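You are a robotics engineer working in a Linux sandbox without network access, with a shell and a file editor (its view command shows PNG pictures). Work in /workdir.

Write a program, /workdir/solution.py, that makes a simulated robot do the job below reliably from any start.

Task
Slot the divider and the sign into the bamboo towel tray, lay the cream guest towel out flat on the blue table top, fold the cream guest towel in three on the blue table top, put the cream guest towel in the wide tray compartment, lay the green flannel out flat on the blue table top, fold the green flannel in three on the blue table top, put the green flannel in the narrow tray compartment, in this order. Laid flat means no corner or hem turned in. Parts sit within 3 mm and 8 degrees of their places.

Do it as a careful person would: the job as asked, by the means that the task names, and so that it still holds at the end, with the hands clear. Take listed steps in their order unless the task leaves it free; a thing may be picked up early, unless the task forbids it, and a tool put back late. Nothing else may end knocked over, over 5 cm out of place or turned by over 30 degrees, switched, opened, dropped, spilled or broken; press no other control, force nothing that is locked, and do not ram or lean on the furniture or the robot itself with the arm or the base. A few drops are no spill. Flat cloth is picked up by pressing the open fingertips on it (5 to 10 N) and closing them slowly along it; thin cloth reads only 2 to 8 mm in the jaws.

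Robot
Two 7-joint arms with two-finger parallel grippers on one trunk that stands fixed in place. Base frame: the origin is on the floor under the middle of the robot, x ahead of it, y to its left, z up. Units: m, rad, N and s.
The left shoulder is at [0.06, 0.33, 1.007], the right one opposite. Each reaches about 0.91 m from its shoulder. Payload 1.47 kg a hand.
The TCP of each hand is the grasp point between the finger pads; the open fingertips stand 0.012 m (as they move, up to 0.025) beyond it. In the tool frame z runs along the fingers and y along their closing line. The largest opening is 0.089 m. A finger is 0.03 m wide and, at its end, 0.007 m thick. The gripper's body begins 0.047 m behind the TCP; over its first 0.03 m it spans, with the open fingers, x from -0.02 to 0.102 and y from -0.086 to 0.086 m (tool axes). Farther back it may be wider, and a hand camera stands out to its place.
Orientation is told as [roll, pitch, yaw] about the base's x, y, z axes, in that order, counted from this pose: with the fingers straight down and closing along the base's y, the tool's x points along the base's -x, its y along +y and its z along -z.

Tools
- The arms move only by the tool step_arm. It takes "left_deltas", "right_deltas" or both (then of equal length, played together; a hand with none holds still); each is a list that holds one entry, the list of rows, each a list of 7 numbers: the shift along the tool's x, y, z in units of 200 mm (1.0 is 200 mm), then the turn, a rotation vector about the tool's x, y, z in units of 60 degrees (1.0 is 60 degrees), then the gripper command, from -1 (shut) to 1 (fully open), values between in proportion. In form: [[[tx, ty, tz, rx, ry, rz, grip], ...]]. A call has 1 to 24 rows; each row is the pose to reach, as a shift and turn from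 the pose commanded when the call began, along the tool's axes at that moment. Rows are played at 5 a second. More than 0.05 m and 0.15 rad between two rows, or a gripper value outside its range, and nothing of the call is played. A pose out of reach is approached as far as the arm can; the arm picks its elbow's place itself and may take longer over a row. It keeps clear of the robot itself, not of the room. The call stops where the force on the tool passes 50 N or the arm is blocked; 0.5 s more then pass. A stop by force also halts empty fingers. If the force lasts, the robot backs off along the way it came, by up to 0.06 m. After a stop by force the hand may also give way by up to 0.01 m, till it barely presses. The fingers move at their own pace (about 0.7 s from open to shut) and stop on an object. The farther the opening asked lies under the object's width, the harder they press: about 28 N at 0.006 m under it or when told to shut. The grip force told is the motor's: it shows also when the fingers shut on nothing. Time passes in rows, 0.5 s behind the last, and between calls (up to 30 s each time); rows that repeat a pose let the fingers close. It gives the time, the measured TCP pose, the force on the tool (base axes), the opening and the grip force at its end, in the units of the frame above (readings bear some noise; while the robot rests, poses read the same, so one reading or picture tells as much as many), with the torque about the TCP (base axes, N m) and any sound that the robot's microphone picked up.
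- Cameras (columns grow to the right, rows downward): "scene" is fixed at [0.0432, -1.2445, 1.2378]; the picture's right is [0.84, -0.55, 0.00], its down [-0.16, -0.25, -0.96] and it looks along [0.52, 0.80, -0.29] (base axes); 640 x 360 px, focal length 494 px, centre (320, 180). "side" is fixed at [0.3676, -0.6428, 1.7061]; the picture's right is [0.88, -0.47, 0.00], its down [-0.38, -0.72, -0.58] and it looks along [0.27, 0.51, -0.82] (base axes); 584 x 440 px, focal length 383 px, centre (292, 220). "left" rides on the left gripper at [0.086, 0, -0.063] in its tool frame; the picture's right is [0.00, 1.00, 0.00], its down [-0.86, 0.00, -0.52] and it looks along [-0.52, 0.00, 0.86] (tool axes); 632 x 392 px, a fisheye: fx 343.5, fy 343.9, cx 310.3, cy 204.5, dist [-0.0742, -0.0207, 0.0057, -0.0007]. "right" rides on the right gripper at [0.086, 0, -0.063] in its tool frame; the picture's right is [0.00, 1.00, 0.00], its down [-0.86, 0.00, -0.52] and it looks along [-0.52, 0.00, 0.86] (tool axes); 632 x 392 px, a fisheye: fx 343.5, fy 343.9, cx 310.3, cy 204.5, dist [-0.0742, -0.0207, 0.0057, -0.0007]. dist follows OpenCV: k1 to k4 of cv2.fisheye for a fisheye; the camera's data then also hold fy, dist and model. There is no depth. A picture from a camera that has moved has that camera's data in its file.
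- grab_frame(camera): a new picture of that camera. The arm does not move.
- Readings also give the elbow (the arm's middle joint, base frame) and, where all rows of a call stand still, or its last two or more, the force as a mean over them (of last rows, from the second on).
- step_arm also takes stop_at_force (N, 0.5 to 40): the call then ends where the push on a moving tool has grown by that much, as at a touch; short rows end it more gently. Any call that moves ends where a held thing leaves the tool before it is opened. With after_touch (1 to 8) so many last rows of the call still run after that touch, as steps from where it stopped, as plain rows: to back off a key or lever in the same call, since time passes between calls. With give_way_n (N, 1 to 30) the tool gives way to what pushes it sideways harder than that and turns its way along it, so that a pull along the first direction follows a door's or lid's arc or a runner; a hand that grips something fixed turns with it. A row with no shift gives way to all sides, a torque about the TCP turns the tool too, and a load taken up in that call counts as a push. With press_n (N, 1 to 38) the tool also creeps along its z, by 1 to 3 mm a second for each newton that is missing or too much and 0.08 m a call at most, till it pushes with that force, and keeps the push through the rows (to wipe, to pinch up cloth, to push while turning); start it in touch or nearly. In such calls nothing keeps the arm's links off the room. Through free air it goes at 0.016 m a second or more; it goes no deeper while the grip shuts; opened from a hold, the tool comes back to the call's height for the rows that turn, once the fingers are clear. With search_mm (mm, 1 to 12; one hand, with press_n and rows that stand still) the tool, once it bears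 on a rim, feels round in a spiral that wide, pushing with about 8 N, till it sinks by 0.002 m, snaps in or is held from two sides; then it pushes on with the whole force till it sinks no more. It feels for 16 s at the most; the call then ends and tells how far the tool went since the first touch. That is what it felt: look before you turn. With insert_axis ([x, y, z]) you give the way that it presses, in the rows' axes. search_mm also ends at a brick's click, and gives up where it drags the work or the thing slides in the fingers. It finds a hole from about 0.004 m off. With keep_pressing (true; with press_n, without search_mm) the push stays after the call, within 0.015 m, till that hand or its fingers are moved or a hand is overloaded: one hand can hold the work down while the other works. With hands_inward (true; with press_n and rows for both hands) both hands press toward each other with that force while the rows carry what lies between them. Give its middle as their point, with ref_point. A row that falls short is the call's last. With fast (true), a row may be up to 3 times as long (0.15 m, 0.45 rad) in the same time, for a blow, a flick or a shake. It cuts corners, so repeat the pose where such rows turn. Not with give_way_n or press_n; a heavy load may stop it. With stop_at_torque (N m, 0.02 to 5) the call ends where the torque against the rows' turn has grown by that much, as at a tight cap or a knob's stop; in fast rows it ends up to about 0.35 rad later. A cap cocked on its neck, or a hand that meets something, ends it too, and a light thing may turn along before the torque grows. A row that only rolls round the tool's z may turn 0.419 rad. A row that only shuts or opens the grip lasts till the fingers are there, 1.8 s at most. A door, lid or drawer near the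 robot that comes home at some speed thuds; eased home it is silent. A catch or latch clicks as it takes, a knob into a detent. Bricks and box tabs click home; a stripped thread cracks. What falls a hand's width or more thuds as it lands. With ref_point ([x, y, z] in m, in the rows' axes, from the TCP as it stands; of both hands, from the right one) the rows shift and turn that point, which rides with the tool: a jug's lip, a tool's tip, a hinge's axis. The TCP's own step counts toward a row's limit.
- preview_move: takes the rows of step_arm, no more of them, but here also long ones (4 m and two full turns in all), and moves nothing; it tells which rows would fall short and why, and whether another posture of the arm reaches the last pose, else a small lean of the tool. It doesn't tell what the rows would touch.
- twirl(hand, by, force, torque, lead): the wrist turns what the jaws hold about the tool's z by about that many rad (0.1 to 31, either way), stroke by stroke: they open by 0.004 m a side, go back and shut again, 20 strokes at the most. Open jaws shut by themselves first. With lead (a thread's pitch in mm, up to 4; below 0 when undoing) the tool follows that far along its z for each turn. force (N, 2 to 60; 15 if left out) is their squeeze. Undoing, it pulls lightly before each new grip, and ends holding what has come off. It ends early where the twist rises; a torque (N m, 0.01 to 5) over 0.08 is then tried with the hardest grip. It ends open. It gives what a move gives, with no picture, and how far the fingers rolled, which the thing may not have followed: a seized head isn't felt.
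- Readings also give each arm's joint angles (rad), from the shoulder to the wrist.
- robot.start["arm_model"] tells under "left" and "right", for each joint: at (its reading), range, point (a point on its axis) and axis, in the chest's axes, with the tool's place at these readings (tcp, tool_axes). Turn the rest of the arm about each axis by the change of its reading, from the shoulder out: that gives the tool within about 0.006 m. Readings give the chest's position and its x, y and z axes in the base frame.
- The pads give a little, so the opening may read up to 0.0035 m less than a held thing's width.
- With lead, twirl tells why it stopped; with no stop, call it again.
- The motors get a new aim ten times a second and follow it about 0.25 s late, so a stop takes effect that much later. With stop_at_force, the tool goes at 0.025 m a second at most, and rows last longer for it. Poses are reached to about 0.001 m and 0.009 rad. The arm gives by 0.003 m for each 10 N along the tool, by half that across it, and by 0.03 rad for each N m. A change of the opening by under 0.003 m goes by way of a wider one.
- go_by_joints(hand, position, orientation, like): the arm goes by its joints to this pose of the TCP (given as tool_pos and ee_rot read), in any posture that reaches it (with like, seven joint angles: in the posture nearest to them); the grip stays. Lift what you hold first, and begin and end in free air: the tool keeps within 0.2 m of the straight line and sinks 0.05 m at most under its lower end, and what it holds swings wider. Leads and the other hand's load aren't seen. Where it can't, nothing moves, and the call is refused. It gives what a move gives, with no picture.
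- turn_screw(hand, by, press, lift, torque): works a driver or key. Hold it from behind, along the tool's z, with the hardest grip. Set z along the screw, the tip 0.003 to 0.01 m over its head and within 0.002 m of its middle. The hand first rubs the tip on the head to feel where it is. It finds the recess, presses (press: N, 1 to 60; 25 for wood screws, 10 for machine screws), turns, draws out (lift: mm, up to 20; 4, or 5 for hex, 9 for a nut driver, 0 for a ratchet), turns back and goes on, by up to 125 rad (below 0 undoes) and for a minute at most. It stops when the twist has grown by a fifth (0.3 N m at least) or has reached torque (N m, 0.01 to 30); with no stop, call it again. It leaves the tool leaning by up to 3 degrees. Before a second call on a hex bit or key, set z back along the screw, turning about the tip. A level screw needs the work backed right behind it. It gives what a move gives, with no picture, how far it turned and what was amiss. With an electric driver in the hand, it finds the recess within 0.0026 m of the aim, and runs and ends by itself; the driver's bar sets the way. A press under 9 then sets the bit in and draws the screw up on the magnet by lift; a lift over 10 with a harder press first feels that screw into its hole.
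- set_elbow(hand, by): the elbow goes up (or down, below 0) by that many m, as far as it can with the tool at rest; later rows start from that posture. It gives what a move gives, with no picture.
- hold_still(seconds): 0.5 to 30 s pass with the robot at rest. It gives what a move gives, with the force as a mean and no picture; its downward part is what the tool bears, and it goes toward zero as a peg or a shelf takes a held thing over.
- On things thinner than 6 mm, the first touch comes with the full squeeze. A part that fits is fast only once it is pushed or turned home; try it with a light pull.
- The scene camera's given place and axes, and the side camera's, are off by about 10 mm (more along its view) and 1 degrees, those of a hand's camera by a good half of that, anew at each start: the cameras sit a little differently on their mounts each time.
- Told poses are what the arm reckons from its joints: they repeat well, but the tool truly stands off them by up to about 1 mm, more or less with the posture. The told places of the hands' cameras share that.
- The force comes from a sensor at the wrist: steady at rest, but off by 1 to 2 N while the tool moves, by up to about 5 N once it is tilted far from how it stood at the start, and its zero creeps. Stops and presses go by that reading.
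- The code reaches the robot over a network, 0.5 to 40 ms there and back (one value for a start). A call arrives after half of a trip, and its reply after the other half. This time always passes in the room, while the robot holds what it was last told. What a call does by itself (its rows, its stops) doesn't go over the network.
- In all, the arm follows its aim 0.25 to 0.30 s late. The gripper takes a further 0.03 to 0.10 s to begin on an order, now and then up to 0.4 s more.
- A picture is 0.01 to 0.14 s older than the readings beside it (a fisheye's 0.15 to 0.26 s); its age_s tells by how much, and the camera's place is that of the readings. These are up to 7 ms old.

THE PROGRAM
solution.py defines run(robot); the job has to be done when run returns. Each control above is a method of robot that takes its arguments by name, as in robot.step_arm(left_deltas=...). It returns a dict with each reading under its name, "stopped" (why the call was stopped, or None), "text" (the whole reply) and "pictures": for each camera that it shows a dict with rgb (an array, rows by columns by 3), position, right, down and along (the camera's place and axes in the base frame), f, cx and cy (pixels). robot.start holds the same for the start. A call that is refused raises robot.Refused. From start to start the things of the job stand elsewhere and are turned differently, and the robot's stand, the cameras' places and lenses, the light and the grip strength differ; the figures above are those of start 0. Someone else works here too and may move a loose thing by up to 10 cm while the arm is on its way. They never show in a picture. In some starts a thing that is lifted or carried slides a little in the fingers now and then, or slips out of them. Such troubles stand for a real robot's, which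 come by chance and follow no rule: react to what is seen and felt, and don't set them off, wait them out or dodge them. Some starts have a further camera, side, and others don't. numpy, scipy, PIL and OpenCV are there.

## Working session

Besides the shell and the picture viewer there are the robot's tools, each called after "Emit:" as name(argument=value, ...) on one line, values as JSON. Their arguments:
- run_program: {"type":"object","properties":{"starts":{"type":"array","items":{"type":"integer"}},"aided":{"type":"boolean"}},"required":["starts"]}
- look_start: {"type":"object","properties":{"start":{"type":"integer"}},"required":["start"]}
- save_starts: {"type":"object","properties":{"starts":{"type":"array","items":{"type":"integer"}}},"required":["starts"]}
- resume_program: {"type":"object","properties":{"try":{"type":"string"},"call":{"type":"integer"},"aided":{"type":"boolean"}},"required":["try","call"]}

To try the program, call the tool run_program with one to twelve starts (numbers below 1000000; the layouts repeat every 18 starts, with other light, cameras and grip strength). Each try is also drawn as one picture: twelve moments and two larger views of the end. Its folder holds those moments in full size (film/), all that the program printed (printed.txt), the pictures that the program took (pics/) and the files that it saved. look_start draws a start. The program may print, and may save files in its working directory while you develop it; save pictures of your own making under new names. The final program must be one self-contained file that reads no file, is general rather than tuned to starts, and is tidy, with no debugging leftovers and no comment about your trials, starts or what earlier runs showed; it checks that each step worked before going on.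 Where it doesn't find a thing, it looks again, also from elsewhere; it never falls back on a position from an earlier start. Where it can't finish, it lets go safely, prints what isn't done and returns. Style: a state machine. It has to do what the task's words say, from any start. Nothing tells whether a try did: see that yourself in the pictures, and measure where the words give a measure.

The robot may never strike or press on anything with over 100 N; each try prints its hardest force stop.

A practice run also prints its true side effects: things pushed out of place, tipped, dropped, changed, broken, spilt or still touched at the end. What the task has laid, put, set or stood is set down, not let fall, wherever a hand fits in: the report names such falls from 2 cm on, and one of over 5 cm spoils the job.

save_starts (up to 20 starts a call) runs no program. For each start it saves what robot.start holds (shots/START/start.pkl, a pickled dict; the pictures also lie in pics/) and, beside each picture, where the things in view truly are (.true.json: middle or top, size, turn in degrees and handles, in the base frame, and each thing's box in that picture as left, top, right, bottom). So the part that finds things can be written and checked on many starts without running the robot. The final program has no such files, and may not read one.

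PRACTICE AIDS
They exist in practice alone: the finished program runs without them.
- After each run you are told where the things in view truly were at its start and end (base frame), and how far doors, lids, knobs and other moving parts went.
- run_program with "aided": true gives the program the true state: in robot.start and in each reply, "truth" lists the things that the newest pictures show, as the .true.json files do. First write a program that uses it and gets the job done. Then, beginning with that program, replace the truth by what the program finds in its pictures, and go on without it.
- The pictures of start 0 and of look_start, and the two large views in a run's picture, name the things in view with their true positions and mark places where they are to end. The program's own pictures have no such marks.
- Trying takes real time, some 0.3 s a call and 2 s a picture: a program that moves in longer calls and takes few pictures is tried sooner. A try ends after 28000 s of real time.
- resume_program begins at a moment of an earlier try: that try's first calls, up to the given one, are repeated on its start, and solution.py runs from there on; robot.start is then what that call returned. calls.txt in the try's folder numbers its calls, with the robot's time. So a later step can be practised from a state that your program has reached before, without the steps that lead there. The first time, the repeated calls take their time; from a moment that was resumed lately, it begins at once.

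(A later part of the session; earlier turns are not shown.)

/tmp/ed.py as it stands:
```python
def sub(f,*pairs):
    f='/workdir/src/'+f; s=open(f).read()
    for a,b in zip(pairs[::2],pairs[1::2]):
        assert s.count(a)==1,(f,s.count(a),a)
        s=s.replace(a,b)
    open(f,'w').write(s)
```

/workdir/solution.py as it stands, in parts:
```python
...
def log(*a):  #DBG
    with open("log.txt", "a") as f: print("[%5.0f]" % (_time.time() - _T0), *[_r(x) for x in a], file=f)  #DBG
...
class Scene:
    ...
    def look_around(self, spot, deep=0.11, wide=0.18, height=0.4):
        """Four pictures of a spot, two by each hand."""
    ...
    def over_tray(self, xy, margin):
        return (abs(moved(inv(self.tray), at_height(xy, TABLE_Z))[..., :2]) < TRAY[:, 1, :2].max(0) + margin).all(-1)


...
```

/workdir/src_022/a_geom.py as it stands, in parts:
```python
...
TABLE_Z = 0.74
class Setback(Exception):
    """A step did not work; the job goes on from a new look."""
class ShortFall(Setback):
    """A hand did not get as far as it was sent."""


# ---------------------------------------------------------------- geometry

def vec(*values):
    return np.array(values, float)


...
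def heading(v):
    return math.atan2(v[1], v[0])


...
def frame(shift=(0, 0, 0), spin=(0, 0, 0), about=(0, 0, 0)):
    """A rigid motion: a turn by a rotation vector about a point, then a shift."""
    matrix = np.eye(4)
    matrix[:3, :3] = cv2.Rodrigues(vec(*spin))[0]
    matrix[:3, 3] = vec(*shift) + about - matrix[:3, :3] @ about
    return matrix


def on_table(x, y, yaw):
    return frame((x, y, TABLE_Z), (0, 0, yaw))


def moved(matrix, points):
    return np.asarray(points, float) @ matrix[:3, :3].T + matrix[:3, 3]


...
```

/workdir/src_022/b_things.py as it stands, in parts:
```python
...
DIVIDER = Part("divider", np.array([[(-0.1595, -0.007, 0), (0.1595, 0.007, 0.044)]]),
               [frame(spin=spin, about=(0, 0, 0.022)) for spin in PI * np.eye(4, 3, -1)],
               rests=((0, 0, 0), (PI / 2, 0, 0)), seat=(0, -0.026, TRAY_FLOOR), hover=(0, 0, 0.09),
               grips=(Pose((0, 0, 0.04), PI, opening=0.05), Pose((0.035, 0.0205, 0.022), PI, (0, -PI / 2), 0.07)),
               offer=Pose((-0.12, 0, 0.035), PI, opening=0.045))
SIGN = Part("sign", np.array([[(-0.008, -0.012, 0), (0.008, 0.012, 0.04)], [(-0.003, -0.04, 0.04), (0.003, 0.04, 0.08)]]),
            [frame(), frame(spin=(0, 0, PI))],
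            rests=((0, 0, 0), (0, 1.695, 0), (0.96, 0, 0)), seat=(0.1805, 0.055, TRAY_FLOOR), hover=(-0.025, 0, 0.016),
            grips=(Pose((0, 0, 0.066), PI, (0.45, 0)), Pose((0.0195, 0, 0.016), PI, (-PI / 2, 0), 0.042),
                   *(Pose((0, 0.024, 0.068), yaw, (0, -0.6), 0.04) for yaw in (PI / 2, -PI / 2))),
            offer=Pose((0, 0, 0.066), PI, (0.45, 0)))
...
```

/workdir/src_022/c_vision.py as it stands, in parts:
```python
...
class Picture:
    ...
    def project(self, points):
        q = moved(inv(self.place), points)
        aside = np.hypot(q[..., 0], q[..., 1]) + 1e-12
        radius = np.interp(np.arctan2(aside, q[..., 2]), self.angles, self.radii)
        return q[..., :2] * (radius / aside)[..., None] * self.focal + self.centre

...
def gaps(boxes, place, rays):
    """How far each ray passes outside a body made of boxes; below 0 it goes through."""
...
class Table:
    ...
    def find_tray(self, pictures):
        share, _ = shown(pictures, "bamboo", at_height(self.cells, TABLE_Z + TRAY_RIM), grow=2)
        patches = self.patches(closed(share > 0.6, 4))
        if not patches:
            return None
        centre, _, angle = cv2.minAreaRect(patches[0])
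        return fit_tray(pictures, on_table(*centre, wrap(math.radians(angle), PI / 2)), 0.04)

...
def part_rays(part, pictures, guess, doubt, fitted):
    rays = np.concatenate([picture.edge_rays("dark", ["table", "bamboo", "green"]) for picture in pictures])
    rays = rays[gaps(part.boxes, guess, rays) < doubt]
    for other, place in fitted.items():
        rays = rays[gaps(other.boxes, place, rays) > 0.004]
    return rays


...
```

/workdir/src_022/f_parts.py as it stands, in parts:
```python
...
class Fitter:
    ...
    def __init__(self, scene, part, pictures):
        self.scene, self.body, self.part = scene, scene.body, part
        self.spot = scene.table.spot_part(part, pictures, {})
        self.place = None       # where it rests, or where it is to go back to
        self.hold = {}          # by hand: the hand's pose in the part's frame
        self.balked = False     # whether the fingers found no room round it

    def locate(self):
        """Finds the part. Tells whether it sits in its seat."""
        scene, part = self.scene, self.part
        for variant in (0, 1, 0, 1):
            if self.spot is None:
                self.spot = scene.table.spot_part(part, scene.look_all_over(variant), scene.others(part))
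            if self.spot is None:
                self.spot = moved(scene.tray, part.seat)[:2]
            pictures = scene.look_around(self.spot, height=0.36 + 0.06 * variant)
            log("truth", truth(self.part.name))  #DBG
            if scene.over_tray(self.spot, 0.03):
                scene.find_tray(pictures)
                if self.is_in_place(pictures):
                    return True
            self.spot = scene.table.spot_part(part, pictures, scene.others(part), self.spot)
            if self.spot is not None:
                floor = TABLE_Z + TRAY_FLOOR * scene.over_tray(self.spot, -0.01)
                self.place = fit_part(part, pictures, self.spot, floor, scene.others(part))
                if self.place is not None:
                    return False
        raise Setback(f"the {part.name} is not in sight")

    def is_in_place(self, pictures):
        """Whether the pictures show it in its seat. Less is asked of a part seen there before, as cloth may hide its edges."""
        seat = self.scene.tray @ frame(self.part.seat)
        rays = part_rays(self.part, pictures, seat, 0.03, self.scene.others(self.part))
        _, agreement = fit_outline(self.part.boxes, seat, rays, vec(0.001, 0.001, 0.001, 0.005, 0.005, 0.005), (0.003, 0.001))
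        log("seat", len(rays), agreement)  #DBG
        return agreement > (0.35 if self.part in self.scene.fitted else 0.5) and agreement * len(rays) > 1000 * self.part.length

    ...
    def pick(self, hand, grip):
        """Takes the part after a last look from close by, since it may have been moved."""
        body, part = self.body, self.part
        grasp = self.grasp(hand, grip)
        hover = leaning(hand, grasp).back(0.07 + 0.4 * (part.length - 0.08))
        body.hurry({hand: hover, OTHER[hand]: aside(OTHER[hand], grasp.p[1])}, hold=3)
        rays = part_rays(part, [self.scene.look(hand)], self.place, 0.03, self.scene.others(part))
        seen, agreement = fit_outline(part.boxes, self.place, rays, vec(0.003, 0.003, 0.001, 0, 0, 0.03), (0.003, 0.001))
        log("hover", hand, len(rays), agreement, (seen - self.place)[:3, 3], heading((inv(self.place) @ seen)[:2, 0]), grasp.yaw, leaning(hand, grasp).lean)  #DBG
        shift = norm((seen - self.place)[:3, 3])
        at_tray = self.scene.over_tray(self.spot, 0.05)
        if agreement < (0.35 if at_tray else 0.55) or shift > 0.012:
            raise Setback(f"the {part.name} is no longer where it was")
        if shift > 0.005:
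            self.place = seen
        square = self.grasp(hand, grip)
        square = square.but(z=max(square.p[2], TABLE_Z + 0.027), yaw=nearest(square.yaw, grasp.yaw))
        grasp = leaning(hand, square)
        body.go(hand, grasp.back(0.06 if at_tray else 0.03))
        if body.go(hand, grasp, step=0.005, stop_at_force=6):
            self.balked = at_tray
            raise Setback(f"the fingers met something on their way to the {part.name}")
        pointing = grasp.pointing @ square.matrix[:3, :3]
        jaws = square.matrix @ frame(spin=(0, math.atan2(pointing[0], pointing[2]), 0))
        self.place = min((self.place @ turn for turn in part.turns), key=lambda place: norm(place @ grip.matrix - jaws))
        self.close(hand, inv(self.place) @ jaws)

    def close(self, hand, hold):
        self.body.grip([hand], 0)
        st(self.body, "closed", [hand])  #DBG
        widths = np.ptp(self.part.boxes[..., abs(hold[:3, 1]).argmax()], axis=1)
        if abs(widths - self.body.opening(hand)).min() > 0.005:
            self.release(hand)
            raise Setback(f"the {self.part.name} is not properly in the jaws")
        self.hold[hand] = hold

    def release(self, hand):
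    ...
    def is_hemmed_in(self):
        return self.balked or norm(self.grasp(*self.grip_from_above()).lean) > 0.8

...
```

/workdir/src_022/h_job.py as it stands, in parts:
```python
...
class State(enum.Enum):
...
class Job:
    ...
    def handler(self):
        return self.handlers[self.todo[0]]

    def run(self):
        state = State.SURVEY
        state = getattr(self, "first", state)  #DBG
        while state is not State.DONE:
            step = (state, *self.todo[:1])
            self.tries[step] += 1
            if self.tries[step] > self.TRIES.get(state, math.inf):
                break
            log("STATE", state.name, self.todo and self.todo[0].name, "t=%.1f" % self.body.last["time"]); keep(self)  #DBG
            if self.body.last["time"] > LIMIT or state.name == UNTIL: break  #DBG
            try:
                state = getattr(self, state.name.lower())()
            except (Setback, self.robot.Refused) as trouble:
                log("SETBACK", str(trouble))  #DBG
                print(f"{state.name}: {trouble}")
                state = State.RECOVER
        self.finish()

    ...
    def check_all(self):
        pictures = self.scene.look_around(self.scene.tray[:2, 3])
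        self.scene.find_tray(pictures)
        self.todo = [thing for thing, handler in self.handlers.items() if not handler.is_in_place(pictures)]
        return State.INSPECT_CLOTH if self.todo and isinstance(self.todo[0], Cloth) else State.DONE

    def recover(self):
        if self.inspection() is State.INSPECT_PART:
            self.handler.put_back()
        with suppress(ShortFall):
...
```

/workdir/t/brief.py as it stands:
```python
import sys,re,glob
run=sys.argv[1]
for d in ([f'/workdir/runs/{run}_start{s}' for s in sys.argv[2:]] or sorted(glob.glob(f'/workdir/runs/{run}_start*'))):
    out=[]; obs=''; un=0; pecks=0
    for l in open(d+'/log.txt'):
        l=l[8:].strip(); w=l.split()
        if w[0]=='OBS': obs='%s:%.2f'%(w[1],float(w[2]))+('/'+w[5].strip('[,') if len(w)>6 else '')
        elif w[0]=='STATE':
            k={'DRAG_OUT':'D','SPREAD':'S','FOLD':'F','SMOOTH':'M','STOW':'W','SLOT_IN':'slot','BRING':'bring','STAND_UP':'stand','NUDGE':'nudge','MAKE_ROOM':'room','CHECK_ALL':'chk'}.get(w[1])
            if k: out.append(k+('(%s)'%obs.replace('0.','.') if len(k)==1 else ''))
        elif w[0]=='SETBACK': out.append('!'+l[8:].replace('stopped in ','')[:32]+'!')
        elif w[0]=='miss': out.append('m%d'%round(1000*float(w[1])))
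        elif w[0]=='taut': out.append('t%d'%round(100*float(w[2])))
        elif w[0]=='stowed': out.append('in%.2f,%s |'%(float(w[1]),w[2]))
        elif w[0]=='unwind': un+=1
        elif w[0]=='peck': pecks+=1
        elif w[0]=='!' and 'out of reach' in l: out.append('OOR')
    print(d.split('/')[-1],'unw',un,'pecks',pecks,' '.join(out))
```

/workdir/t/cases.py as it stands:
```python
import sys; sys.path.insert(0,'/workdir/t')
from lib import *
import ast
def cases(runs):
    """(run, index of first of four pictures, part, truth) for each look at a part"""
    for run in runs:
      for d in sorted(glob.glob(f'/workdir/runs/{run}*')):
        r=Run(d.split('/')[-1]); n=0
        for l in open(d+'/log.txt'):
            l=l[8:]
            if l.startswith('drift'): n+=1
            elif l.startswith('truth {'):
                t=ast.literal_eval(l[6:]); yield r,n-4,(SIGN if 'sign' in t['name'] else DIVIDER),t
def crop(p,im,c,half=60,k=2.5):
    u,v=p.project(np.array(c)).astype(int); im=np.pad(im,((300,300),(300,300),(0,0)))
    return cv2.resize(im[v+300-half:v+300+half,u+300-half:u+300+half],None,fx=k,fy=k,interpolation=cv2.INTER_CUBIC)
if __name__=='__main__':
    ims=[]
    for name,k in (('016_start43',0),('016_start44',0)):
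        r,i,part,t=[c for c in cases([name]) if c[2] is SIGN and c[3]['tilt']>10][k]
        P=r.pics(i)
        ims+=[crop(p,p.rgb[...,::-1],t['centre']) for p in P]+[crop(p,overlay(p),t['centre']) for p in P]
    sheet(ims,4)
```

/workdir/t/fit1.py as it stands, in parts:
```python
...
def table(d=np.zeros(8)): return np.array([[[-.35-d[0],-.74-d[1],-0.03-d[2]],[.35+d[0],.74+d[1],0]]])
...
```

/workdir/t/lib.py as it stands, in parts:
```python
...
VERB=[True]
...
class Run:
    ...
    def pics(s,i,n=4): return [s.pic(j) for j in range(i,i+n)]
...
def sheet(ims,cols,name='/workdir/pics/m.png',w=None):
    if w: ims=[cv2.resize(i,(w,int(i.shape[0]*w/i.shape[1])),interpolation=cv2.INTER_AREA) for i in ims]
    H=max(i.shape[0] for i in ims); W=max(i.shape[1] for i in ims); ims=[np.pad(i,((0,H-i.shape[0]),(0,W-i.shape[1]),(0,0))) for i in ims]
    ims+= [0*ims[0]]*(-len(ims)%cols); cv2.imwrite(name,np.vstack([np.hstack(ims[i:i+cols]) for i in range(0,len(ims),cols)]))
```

View /workdir/pics/m.png

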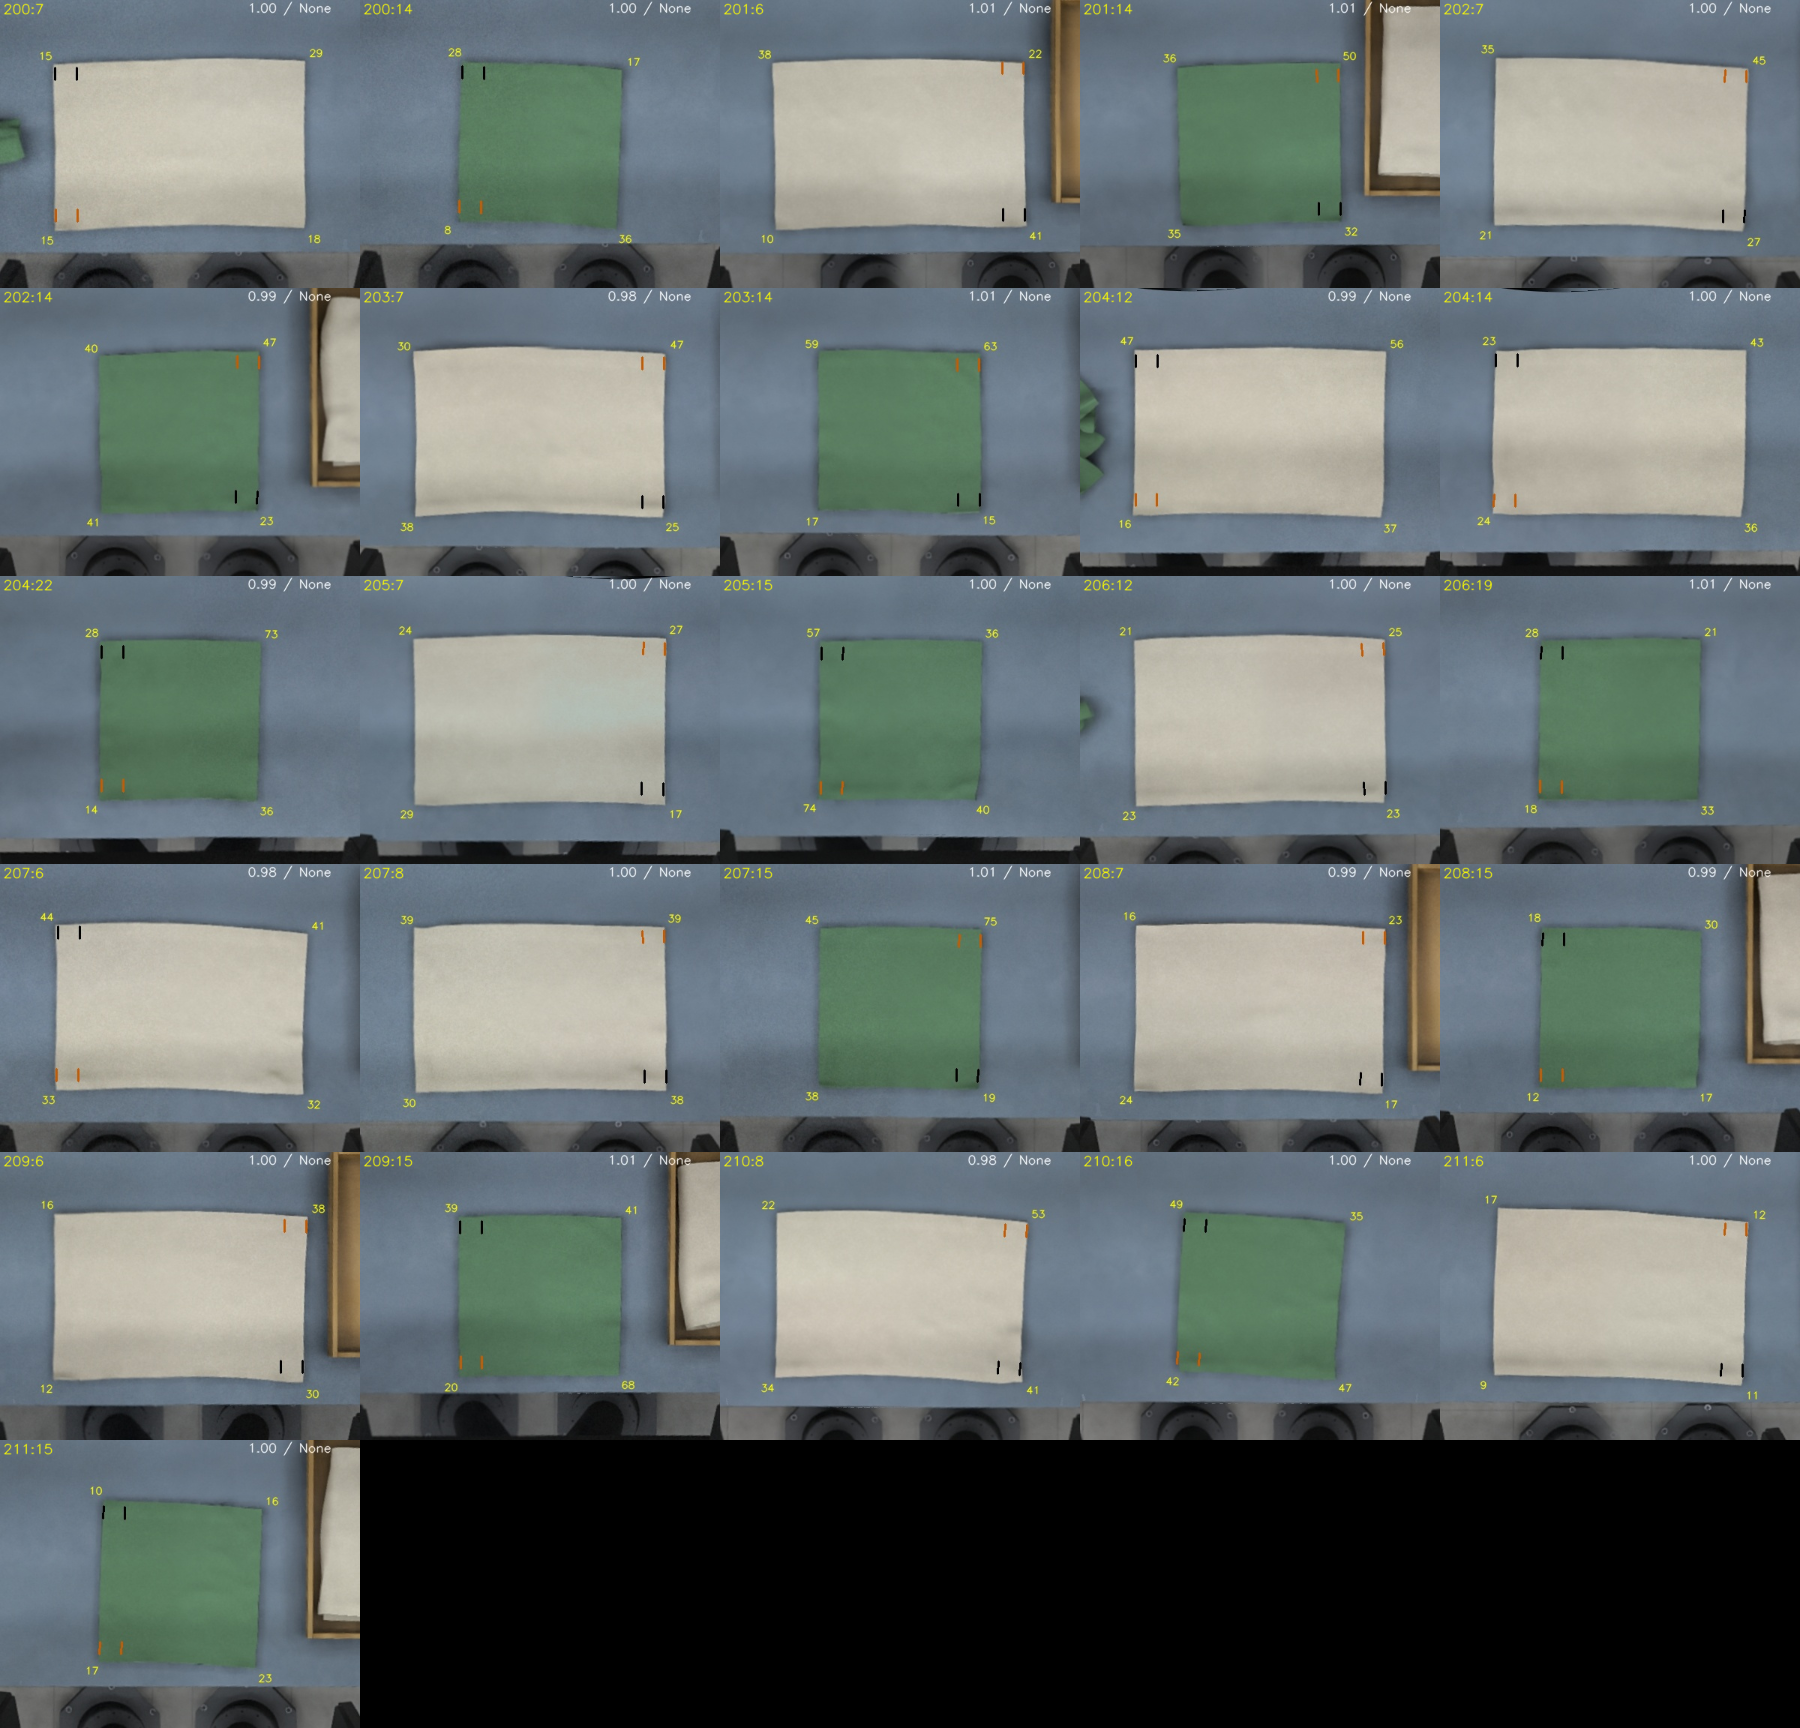

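View /workdir/runs/022_start203/film.png

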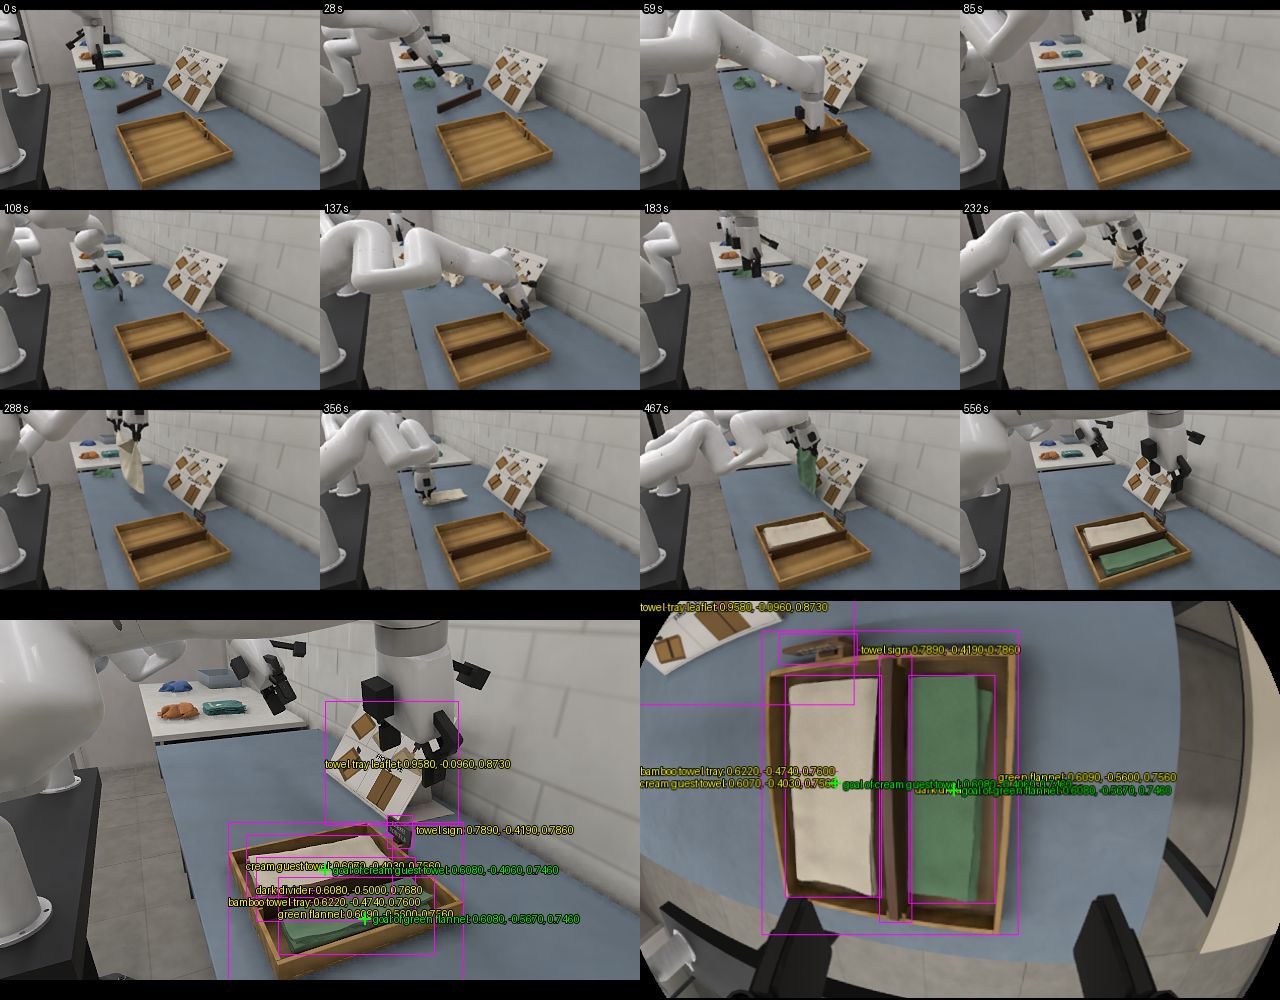

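```bash
cd /workdir && ls runs/022_start203 runs/022_start203/film; cat t/lib.py | head -60; ls shots | head -3; cat shots/*/pics/*scene*.true.json 2>/dev/null | head -c 2500
```

```text
runs/022_start203:
calls.txt
film
film.png
keep.json
log.txt
o01.jpg
o02.jpg
o03.jpg
o04.jpg
o05.jpg
o06.jpg
o07.jpg
o08.jpg
o09.jpg
o10.jpg
o11.jpg
o12.jpg
o13.jpg
o14.jpg
o15.jpg
o16.jpg
o17.jpg
pics
printed.txt
solution.py

runs/022_start203/film:
00_0s.png
01_28s.png
02_59s.png
03_85s.png
04_108s.png
05_137s.png
06_183s.png
07_232s.png
08_288s.png
09_356s.png
10_467s.png
11_556s.png
import sys,time,pickle,json,glob,os; sys.path.insert(0,'/workdir/dev')
from mont import mont
for _f in sorted(glob.glob('/workdir/src/[a-z]_*.py')): exec(compile(open(_f).read(),_f,'exec'))
exec(open('/workdir/src/dbg.py').read())
VERB=[True]
def log(*a):
    if VERB[0]: print('   ',*[_r(x) for x in a])
np.set_printoptions(suppress=True,linewidth=200)
def load(f):
    d=json.load(open(f[:-4]+'.json')); d['rgb']=cv2.imread(f)[...,::-1].copy(); return d
def tr(s):
    T={}
    for f in glob.glob(f'/workdir/shots/{s}/pics/*.true.json'):
        for t in json.load(open(f))['things']: T[t['name']]=t
    return T
_a=math.atan2(.5165,.8563); MOUNT=frame(CAMERA_PLACE); MOUNT[:3,:3]=np.array([[0,1,0],[-math.cos(_a),0,-math.sin(_a)],[-math.sin(_a),0,math.cos(_a)]]).T
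def pic(f,cams,opening=MAX_OPENING):
    p=Picture(load(f),cams[f[:-4].split('_')[-1]]); p.tool=p.told@inv(MOUNT); p.hide_fingers(p.tool,opening); p.name=f.split('/')[-1]; return p
def overlay(p):
    im=p.rgb[...,::-1].copy()
    for c,col in (('table',(255,0,0)),('bamboo',(0,200,255)),('cream',(255,255,255)),('green',(0,255,0)),('dark',(0,0,255))):
        m=p.mask(c); im[m]=im[m]*0.5+np.array(col)*0.5
    for c in cv2.findContours(p.clear,cv2.RETR_LIST,1)[0]: cv2.drawContours(im,[c],0,(255,0,255),1)
    return im
def draw(im,p,boxes,place,col=(0,255,255),k=1):
    for b in boxes:
        C=np.array(list(itertools.product(*b.T)))
        for i,j in itertools.combinations(range(8),2):
            if (C[i]!=C[j]).sum()==1:
                uv=p.project(moved(place,np.linspace(C[i],C[j],12))); cv2.polylines(im,[(((uv+.5)*k-.5)*16).astype(np.int32)],False,col,1,cv2.LINE_AA,4)
class Run:
    def __init__(s,name):
        s.dir='/workdir/runs/'+name; k=s.k=json.load(open(s.dir+'/keep.json')); s.cams={h:Camera() for h in HANDS}
        for h in HANDS: s.cams[h].mount=np.array(k['mounts'][h]); s.cams[h].blue=np.array(k['blue'][h])
        t=s.table=Table.__new__(Table); t.low,t.high,t.leaflet=(np.array(k[n]) for n in ('low','high','leaflet')); t.middle=(t.low+t.high)/2; t.cells=grid(t.low,t.high,t.CELL)
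        s.tray=np.array(k['tray']); s.files=[f for f in sorted(glob.glob(s.dir+'/pics/*.png')) if ('left' in f or 'right' in f) and '/000_' not in f]
    def pic(s,i):
        sh=s.k['shots']; p=pic(s.files[i],s.cams,sh[i][1] if i<len(sh) else MAX_OPENING); p.keep_to(s.table); return p
    def pics(s,i,n=4): return [s.pic(j) for j in range(i,i+n)]
    def truth(s,i):
        T={}
        f=s.files[i][:-4]+'.true.json'
        return {t['name']:t for t in json.load(open(f))['things']} if os.path.exists(f) else None
def sheet(ims,cols,name='/workdir/pics/m.png',w=None):
    if w: ims=[cv2.resize(i,(w,int(i.shape[0]*w/i.shape[1])),interpolation=cv2.INTER_AREA) for i in ims]
    H=max(i.shape[0] for i in ims); W=max(i.shape[1] for i in ims); ims=[np.pad(i,((0,H-i.shape[0]),(0,W-i.shape[1]),(0,0))) for i in ims]
    ims+= [0*ims[0]]*(-len(ims)%cols); cv2.imwrite(name,np.vstack([np.hstack(ims[i:i+cols]) for i in range(0,len(ims),cols)]))
0
1
10
{"time_s": 0.0, "things": [{"name": "dark divider", "centre": [0.717, -0.055, 0.762], "size": [0.014, 0.319, 0.044], "yaw": 65.0, "tilt": 0, "foot_top_z": [0.74, 0.784], "box": [234, 189, 343, 210]}, {"name": "towel sign", "centre": [0.7, 0.081, 0.78], "size": [0.08, 0.016, 0.08], "yaw": -89.0, "tilt": 0, "foot_top_z": [0.74, 0.82], "box": [256, 168, 270, 193]}, {"name": "cream guest towel", "centre": [0.789, 0.413, 0.764], "corners": [[0.829, 0.274, 0.748], [0.857, 0.497, 0.752], [0.694, 0.487, 0.751], [0.803, 0.268, 0.743]], "top_z": 0.803, "own_corners": [[0.762, 0.489, 0.743], [0.729, 0.391, 0.743], [0.803, 0.268, 0.743], [0.764, 0.491, 0.793]], "lies_open": 0.22, "box": [212, 151, 271, 175]}, {"name": "blue table top", "top": [0.77, -0.05, 0.74], "size": [1.48, 0.7], "yaw": -90.0}, {"name": "wide tray compartment", "top": [0.665, -0.358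, 0.746], "size": [0.173, 0.32], "yaw": -90.0}, {"name": "green flannel", "centre": [0.569, 0.388, 0.763], "corners": [[0.654, 0.449, 0.754], [0.575, 0.48, 0.765], [0.482, 0.344, 0.744], [0.569, 0.288, 0.749]], "top_z": 0.811, "own_corners": [[0.605, 0.372, 0.743], [0.556, 0.286, 0.749], [0.491, 0.319, 0.748], [0.657, 0.437, 0.755]], "lies_open": 0.3, "box": [163, 161, 208, 186]}, {"name": "narrow tray compartment", "top": [0.665, -0.519, 0.746], "size": [0.121, 0.32], "yaw": -90.0}]}{"time_s": 0.0, "things": [{"name": "dark divider", "centre": [0.572, -0.202, 0.762], "size": [0.014, 0.319, 0.044], "yaw": -54.0, "tilt": 0, "foot_top_z": [0.74, 0.784], "box": [212, 166, 277, 227]}, {"name": "towel sign", "centre": [0.768, -0.022, 0.78], "size": [0.08, 0.016, 0.08], "yaw": -113.0, "tilt": 0, "foot_top_z": [0.74, 0.82], "box": [273, 140, 281, 172]}, {"name": "cream guest towel", "centre": [0.665, 0.152, 0.763], "corners": [[0.763, 0.213, 0.744], [0.607, 0.254, 0.749], [0.61, 0.015, 0.743], [0.633, 0.011, 0.753]], "top_z": 0.802, "own_corners": [[0.668, 0.233, 0.743], [0.597, 0.155, 0.743], [0.61, 0.015, 0.743], [0.667, 0.235, 0.78]], "lies_open": 0.23, "box": [180, 142, 242, 178]}, {"name": "blue table top", "top": [0.67, -0.25, 0.74], "size": [1.48, 0.7], "yaw": -90.0}, {"name": "wide tray compartment", "top": [0.565, -0.558, 0.746], "size": [0.173, 0.32], "yaw": -90.0}, {"name": "green flannel", "centre": [0.447, 0.072, 0.761], "corners": [[0.515, 0.152, 0.76], [0.45, 0.163, 0.763], [0.371, 0.012, 0.743], [0.467, -0.023, 0.744]], "top_z": 0.794, "own_corners": [[0.494, 0.057, 0.744], [0.455, -0.028, 0.743], [0.385, -0.01
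```

```bash
cd /workdir && cat > t/chk.py <<'E'
exec(open('/workdir/t/lib.py').read())
ims=[]
for name in sys.argv[1:]:
    r=Run(name); n=len(r.files); ps=r.pics(n-4); VERB[0]=False
    tray=r.table.find_tray(ps); tray=on_table(*tray[:2,3],heading(tray[:2,0])); seat=tray@frame(SIGN.seat)
    for p in ps:
        rays=part_rays(SIGN,[p],seat,.03,{DIVIDER:tray@frame(DIVIDER.seat)}); g=gaps(SIGN.boxes,seat,rays) if len(rays) else []
        c=p.project(moved(seat,SIGN.middle)).astype(int); k=3
        im=cv2.resize(p.rgb[...,::-1].copy(),None,fx=k,fy=k,interpolation=cv2.INTER_CUBIC)
        for ray,gg in zip(rays,g):
            u=(p.project(ray[0]+ray[1]*.3)+.5)*k; cv2.circle(im,tuple(int(v) for v in u),1,(0,255,0) if abs(gg)<.002 else (0,0,255),-1)
        im=np.pad(im,((300,300),(300,300),(0,0))); c=np.clip(c,-20,(650,410))*k+300
        ims.append(im[c[1]-150:c[1]+150,c[0]-200:c[0]+200])
sheet(ims,4)
E
python3 t/chk.py 022_start203 022_start205 022_start200 022_start210
```

```text
(no output)
```

View /workdir/pics/m.png

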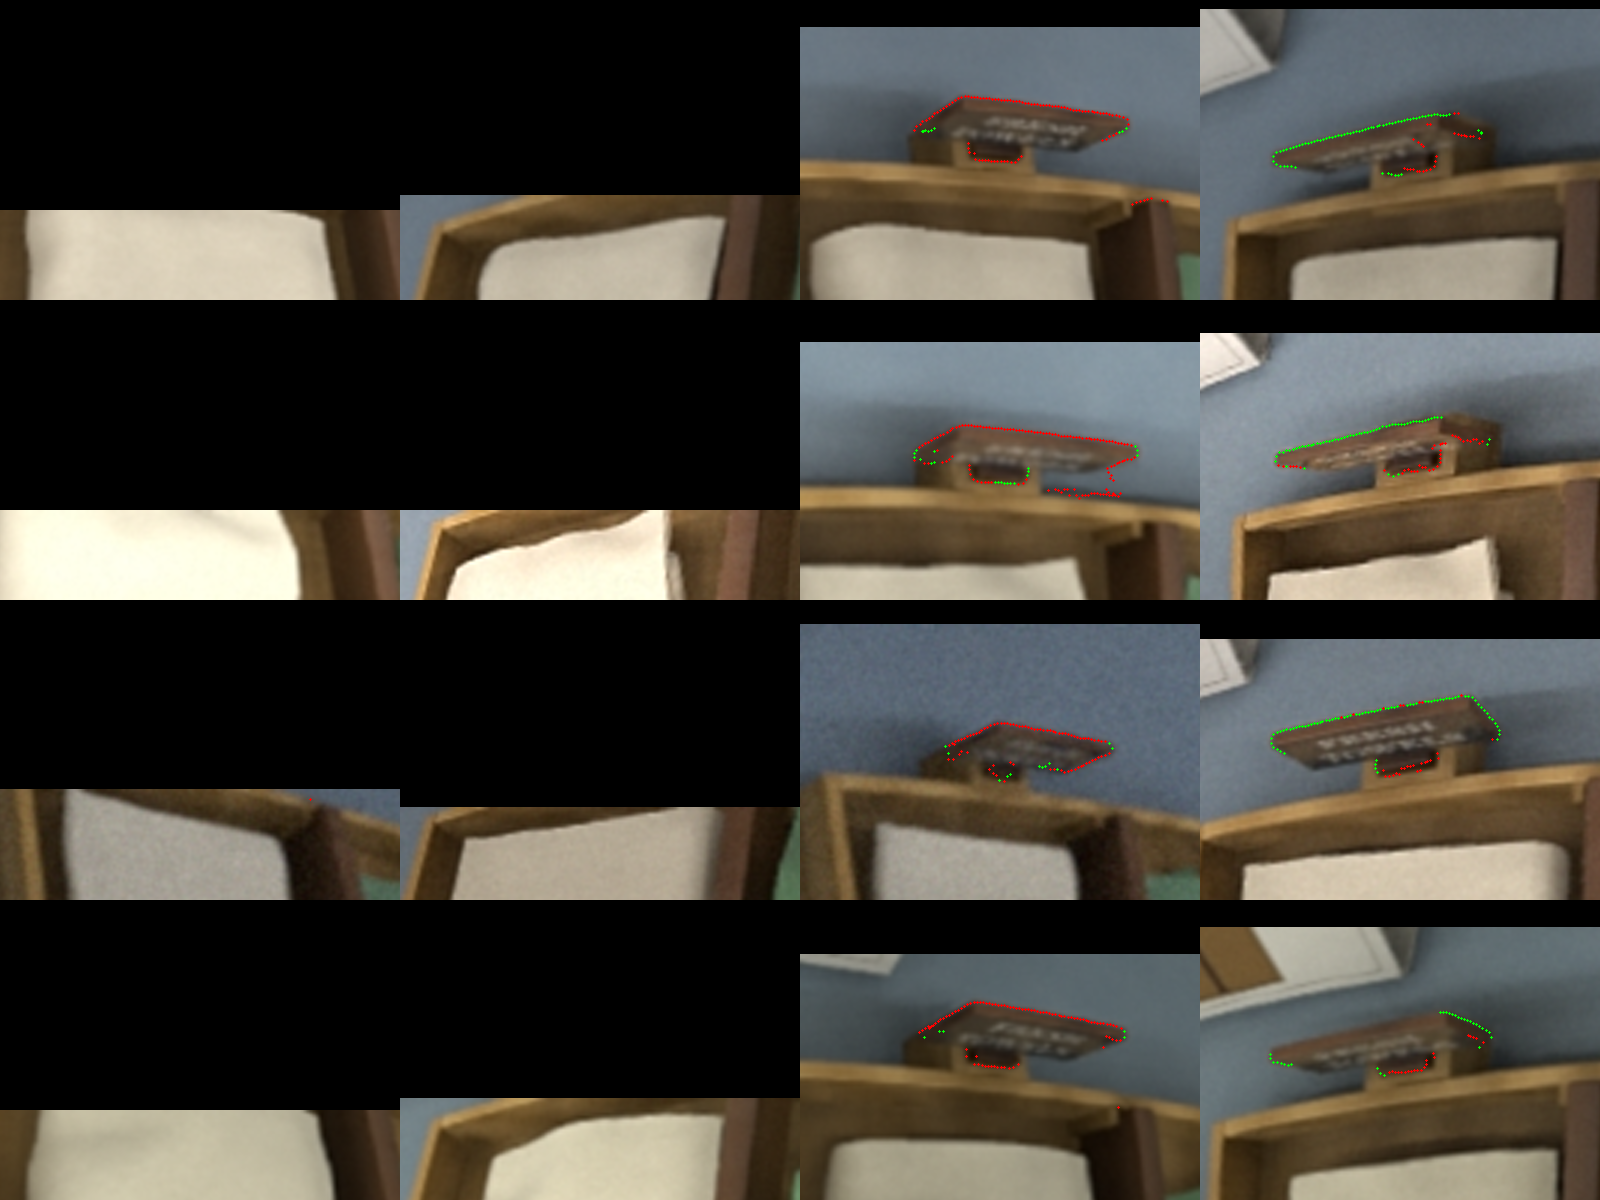

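```bash
cd /workdir && python3 t/brief.py 016 | grep start39 | cut -c1-900; grep -v -E "drift|posture" runs/016_start39/log.txt | cut -c1-250 | grep -E "STATE|truth|SETBACK" | head -30; cat t/partcheck.py; cat x/drop_parts.py
```

```text
016_start39 unw 20 pecks 0 slot !dropped for practice! slot !the divider is no longer where i! slot !the divider is no longer where i! slot !the divider is no longer where i! slot !the divider is no longer where i! bring slot !dropped for practice! !the sign is not in sight! !the sign is not in sight! !the sign is not in sight! stand !the sign is no longer where it w! !the sign is not in sight! stand !the sign is no longer where it w! !the sign is not in sight! !the sign is not in sight! !the sign is not in sight! !the sign is not in sight!
[    0] STATE SURVEY divider t=0.0
[   55] STATE INSPECT_PART divider t=21.8
[   72] truth {'name': 'dark divider', 'centre': [0.661, 0.114, 0.762], 'size': [0.014, 0.319, 0.044], 'yaw': -123.0, 'tilt': 0, 'foot_top_z': [0.74, 0.784]}
[   73] STATE SLOT_IN divider t=33.1
[   96] SETBACK dropped for practice
[   96] STATE RECOVER divider t=49.7
[  102] STATE INSPECT_PART divider t=54.5
[  118] truth {'name': 'dark divider', 'centre': [0.593, -0.095, 0.786], 'size': [0.014, 0.319, 0.044], 'yaw': 92.0, 'tilt': 7, 'foot_top_z': [0.746, 0.827]}
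[  120] STATE SLOT_IN divider t=62.5
[  124] SETBACK the divider is no longer where it was
[  124] STATE RECOVER divider t=65.9
[  130] STATE INSPECT_PART divider t=70.8
[  137] truth {'name': 'dark divider', 'centre': [0.593, -0.095, 0.786], 'size': [0.014, 0.319, 0.044], 'yaw': 92.0, 'tilt': 7, 'foot_top_z': [0.746, 0.827]}
[  139] STATE SLOT_IN divider t=75.0
[  143] SETBACK the divider is no longer where it was
[  143] STATE RECOVER divider t=78.5
[  149] STATE INSPECT_PART divider t=84.0
[  156] truth {'name': 'dark divider', 'centre': [0.593, -0.095, 0.786], 'size': [0.014, 0.319, 0.044], 'yaw': 92.0, 'tilt': 7, 'foot_top_z': [0.746, 0.827]}
[  158] STATE SLOT_IN divider t=87.3
[  163] SETBACK the divider is no longer where it was
[  163] STATE RECOVER divider t=90.8
[  170] STATE INSPECT_PART divider t=97.4
[  179] truth {'name': 'dark divider', 'centre': [0.593, -0.095, 0.786], 'size': [0.014, 0.319, 0.044], 'yaw': 92.0, 'tilt': 7, 'foot_top_z': [0.746, 0.827]}
[  180] STATE SLOT_IN divider t=101.6
[  184] SETBACK the divider is no longer where it was
[  184] STATE RECOVER divider t=105.0
[  190] STATE INSPECT_PART divider t=109.7
[  197] truth {'name': 'dark divider', 'centre': [0.593, -0.095, 0.786], 'size': [0.014, 0.319, 0.044], 'yaw': 92.0, 'tilt': 7, 'foot_top_z': [0.746, 0.827]}
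[  197] STATE INSPECT_PART sign t=113.1
[  206] truth {'name': 'towel sign', 'centre': [0.711, 0.328, 0.78], 'size': [0.08, 0.016, 0.08], 'yaw': -129.0, 'tilt': 0, 'foot_top_z': [0.74, 0.82]}
import sys; sys.path.insert(0,'/workdir/t')
from cases import *
import lib
from multiprocessing import Pool
LOG=[]
lib.log=lambda *a:LOG.append(a)
def one(name):
    out=[]; seen=set()
    for r,i,part,t in cases([name]):
        if r.dir.split('/')[-1]!=name: continue
        key=(part.name,tuple(np.round(t['centre'],2)))
        if sum(k==key for k,_ in seen)>=(6 if '128' in name else 1): continue
        P=r.pics(i); c=np.array(t['centre'])
        if norm(np.mean([p.place[:2,3] for p in P],0)-c[:2])>0.2: continue
        seen.add((key,i)); fitted={DIVIDER:r.tray@frame(DIVIDER.seat)} if part is SIGN else {}
        LOG.clear(); over=(abs(moved(inv(r.tray),c)[:2])<0.2).all()
        if norm(moved(r.tray@frame(part.seat),part.middle)-c)<0.012:
            tray=r.table.find_tray(P); seat=on_table(*tray[:2,3],heading(tray[:2,0]))@frame(part.seat)
            rays=part_rays(part,P,seat,0.03,fitted); a=fit_outline(part.boxes,seat,rays,vec(.001,.001,.001,.005,.005,.005),(.003,.001))[1]
            out.append((name,i,part.name,'seat',0,a,len(rays))); continue
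        try: spot=r.table.spot_part(part,P,fitted,c[:2]+0.02)
        except TypeError: spot=r.table.spot_part(part,P,fitted)
        place=None if spot is None else fit_part(part,P,spot,TABLE_Z+TRAY_FLOOR*over,fitted)
        err=1 if place is None else max(norm(moved(place,part.middle)-c),0.001*abs(math.degrees(math.acos(min(1,abs(place[2,2]))))-min(t['tilt'],180-t['tilt']))/3)
        out.append((name,i,part.name,'up' if min(t['tilt'],180-t['tilt'])<10 else 'down',err,*((max(LOG[-1][4:6]),LOG[-1][3]) if LOG else (0,0))))
    return out
names=[d.split('/')[-1] for p in ('015','016','017','021') for d in sorted(glob.glob(f'/workdir/runs/{p}_*'))]
with Pool(2) as p: res=sum(p.map(one,names,1),[])
pickle.dump(res,open(sys.argv[1],'wb'))
for part in ('divider','sign'):
    for kind in ('up','down','seat'):
        s=[r for r in res if r[2]==part and r[3]==kind]; a=np.array([r[4:] for r in s])
        print(part,kind,len(s),'err mm',(1000*np.percentile(a[:,0],[50,90,100])).round(1),'agree',np.percentile(a[:,1],[0,10,50]).round(2),'rays',np.percentile(a[:,2],[0,50]),[(r[0][-8:],r[1],round(r[4],3)) for r in s if r[4]>0.006])
LIMIT = 520; UNTIL = "MAKE_ROOM"
import os
_rng = np.random.default_rng(int.from_bytes(os.urandom(4), "little")); _dropped = set(); _carry = Fitter.carry
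def _c(self, hand, place):
    if self.part.name in _dropped or not self.scene.over_tray(place[:2, 3], 0.03): return _carry(self, hand, place)
    _dropped.add(self.part.name); body = self.body; play = body.play
    def p(paths, **o):
        path = paths[hand]; far = [i for i, q in enumerate(path) if norm(q.p[:2] - path[-1].p[:2]) < 0.33][0]
        k = int(_rng.integers(max(2, far - 1), len(path) - 1)); op = min(MAX_OPENING, body.opening(hand) + 0.008)
        body.play = play
        play({hand: path[:k] + [q.but(opening=op) for q in path[k:k + 3]]}); body.grip([hand], op)
        log("DROP", self.part.name, k, len(path), path[k].p)
        raise Setback("dropped for practice")
    body.play = p
    _carry(self, hand, place)
Fitter.carry = _c
```

```bash
cd /workdir && python3 - <<'E'
import sys; sys.path.insert(0,'t')
from ed import sub
sub('f_parts.py',
'''        self.balked = False     # whether the fingers found no room round it
''','''        self.snags = 0          # how often the tray has been in the way of seeing or taking it as it lies
''',
'''                if self.place is not None:
                    return False
        raise Setback(f"the {part.name} is not in sight")
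''','''                if self.place is not None:
                    return False
        if self.spot is None or not scene.over_tray(self.spot, 0.06):
            raise Setback(f"the {part.name} is not in sight")
        self.place, self.snags = frame(vec(*self.spot, TABLE_Z + 0.012) - part.middle), 2
        return False
''',
'''shift > 0.012:
            raise''','''shift > 0.012:
            self.snags += at_tray
            raise''',
'''            self.balked = at_tray
''','''            self.snags += at_tray
''',
'''        self.hold[hand] = hold
''','''        self.hold[hand], self.snags = hold, 0
''',
'''return self.balked or''','''return self.snags >= 2 or''',
'''        self.balked = False
''','''        self.snags = 0
''')
sub('h_job.py',
'''        self.todo = [thing for thing, handler in self.handlers.items() if not handler.is_in_place(pictures)]
        return State.INSPECT_CLOTH if self.todo and isinstance(self.todo[0], Cloth) else State.DONE
''','''        self.todo = [thing for thing, handler in self.handlers.items()
                     if not (handler.is_in_place(pictures) or handler.is_in_place(self.scene.look_around(handler.spot, height=0.36)))]
        if not self.todo:
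            return State.DONE
        return State.INSPECT_PART if isinstance(self.todo[0], Part) else State.INSPECT_CLOTH
''',
'''            except (Setback, self.robot.Refused) as trouble:
                log("SETBACK", str(trouble))  #DBG
''','''            except (Setback, self.robot.Refused, *UNMEASURABLE) as trouble:
                log("SETBACK", str(trouble), "" if isinstance(trouble, Setback) else __import__("traceback").format_exc())  #DBG
''')
sub('a_geom.py','''    """A hand did not get as far as it was sent."""

''','''    """A hand did not get as far as it was sent."""


UNMEASURABLE = (IndexError, ValueError, cv2.error)      # what the fits raise when a picture shows too little

''')
E
grep -n balked -r src x; ./mk.sh x/drop_parts.py
```

```text
x/drop_flannel.py:15:        _arm(self, hand, SIGN.name, lambda path: len(path) - 1); self.balked = True
x/drop_cloth.py:15:        _arm(self, hand, SIGN.name, lambda path: len(path) - 1); self.balked = True
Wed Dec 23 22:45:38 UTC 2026
```

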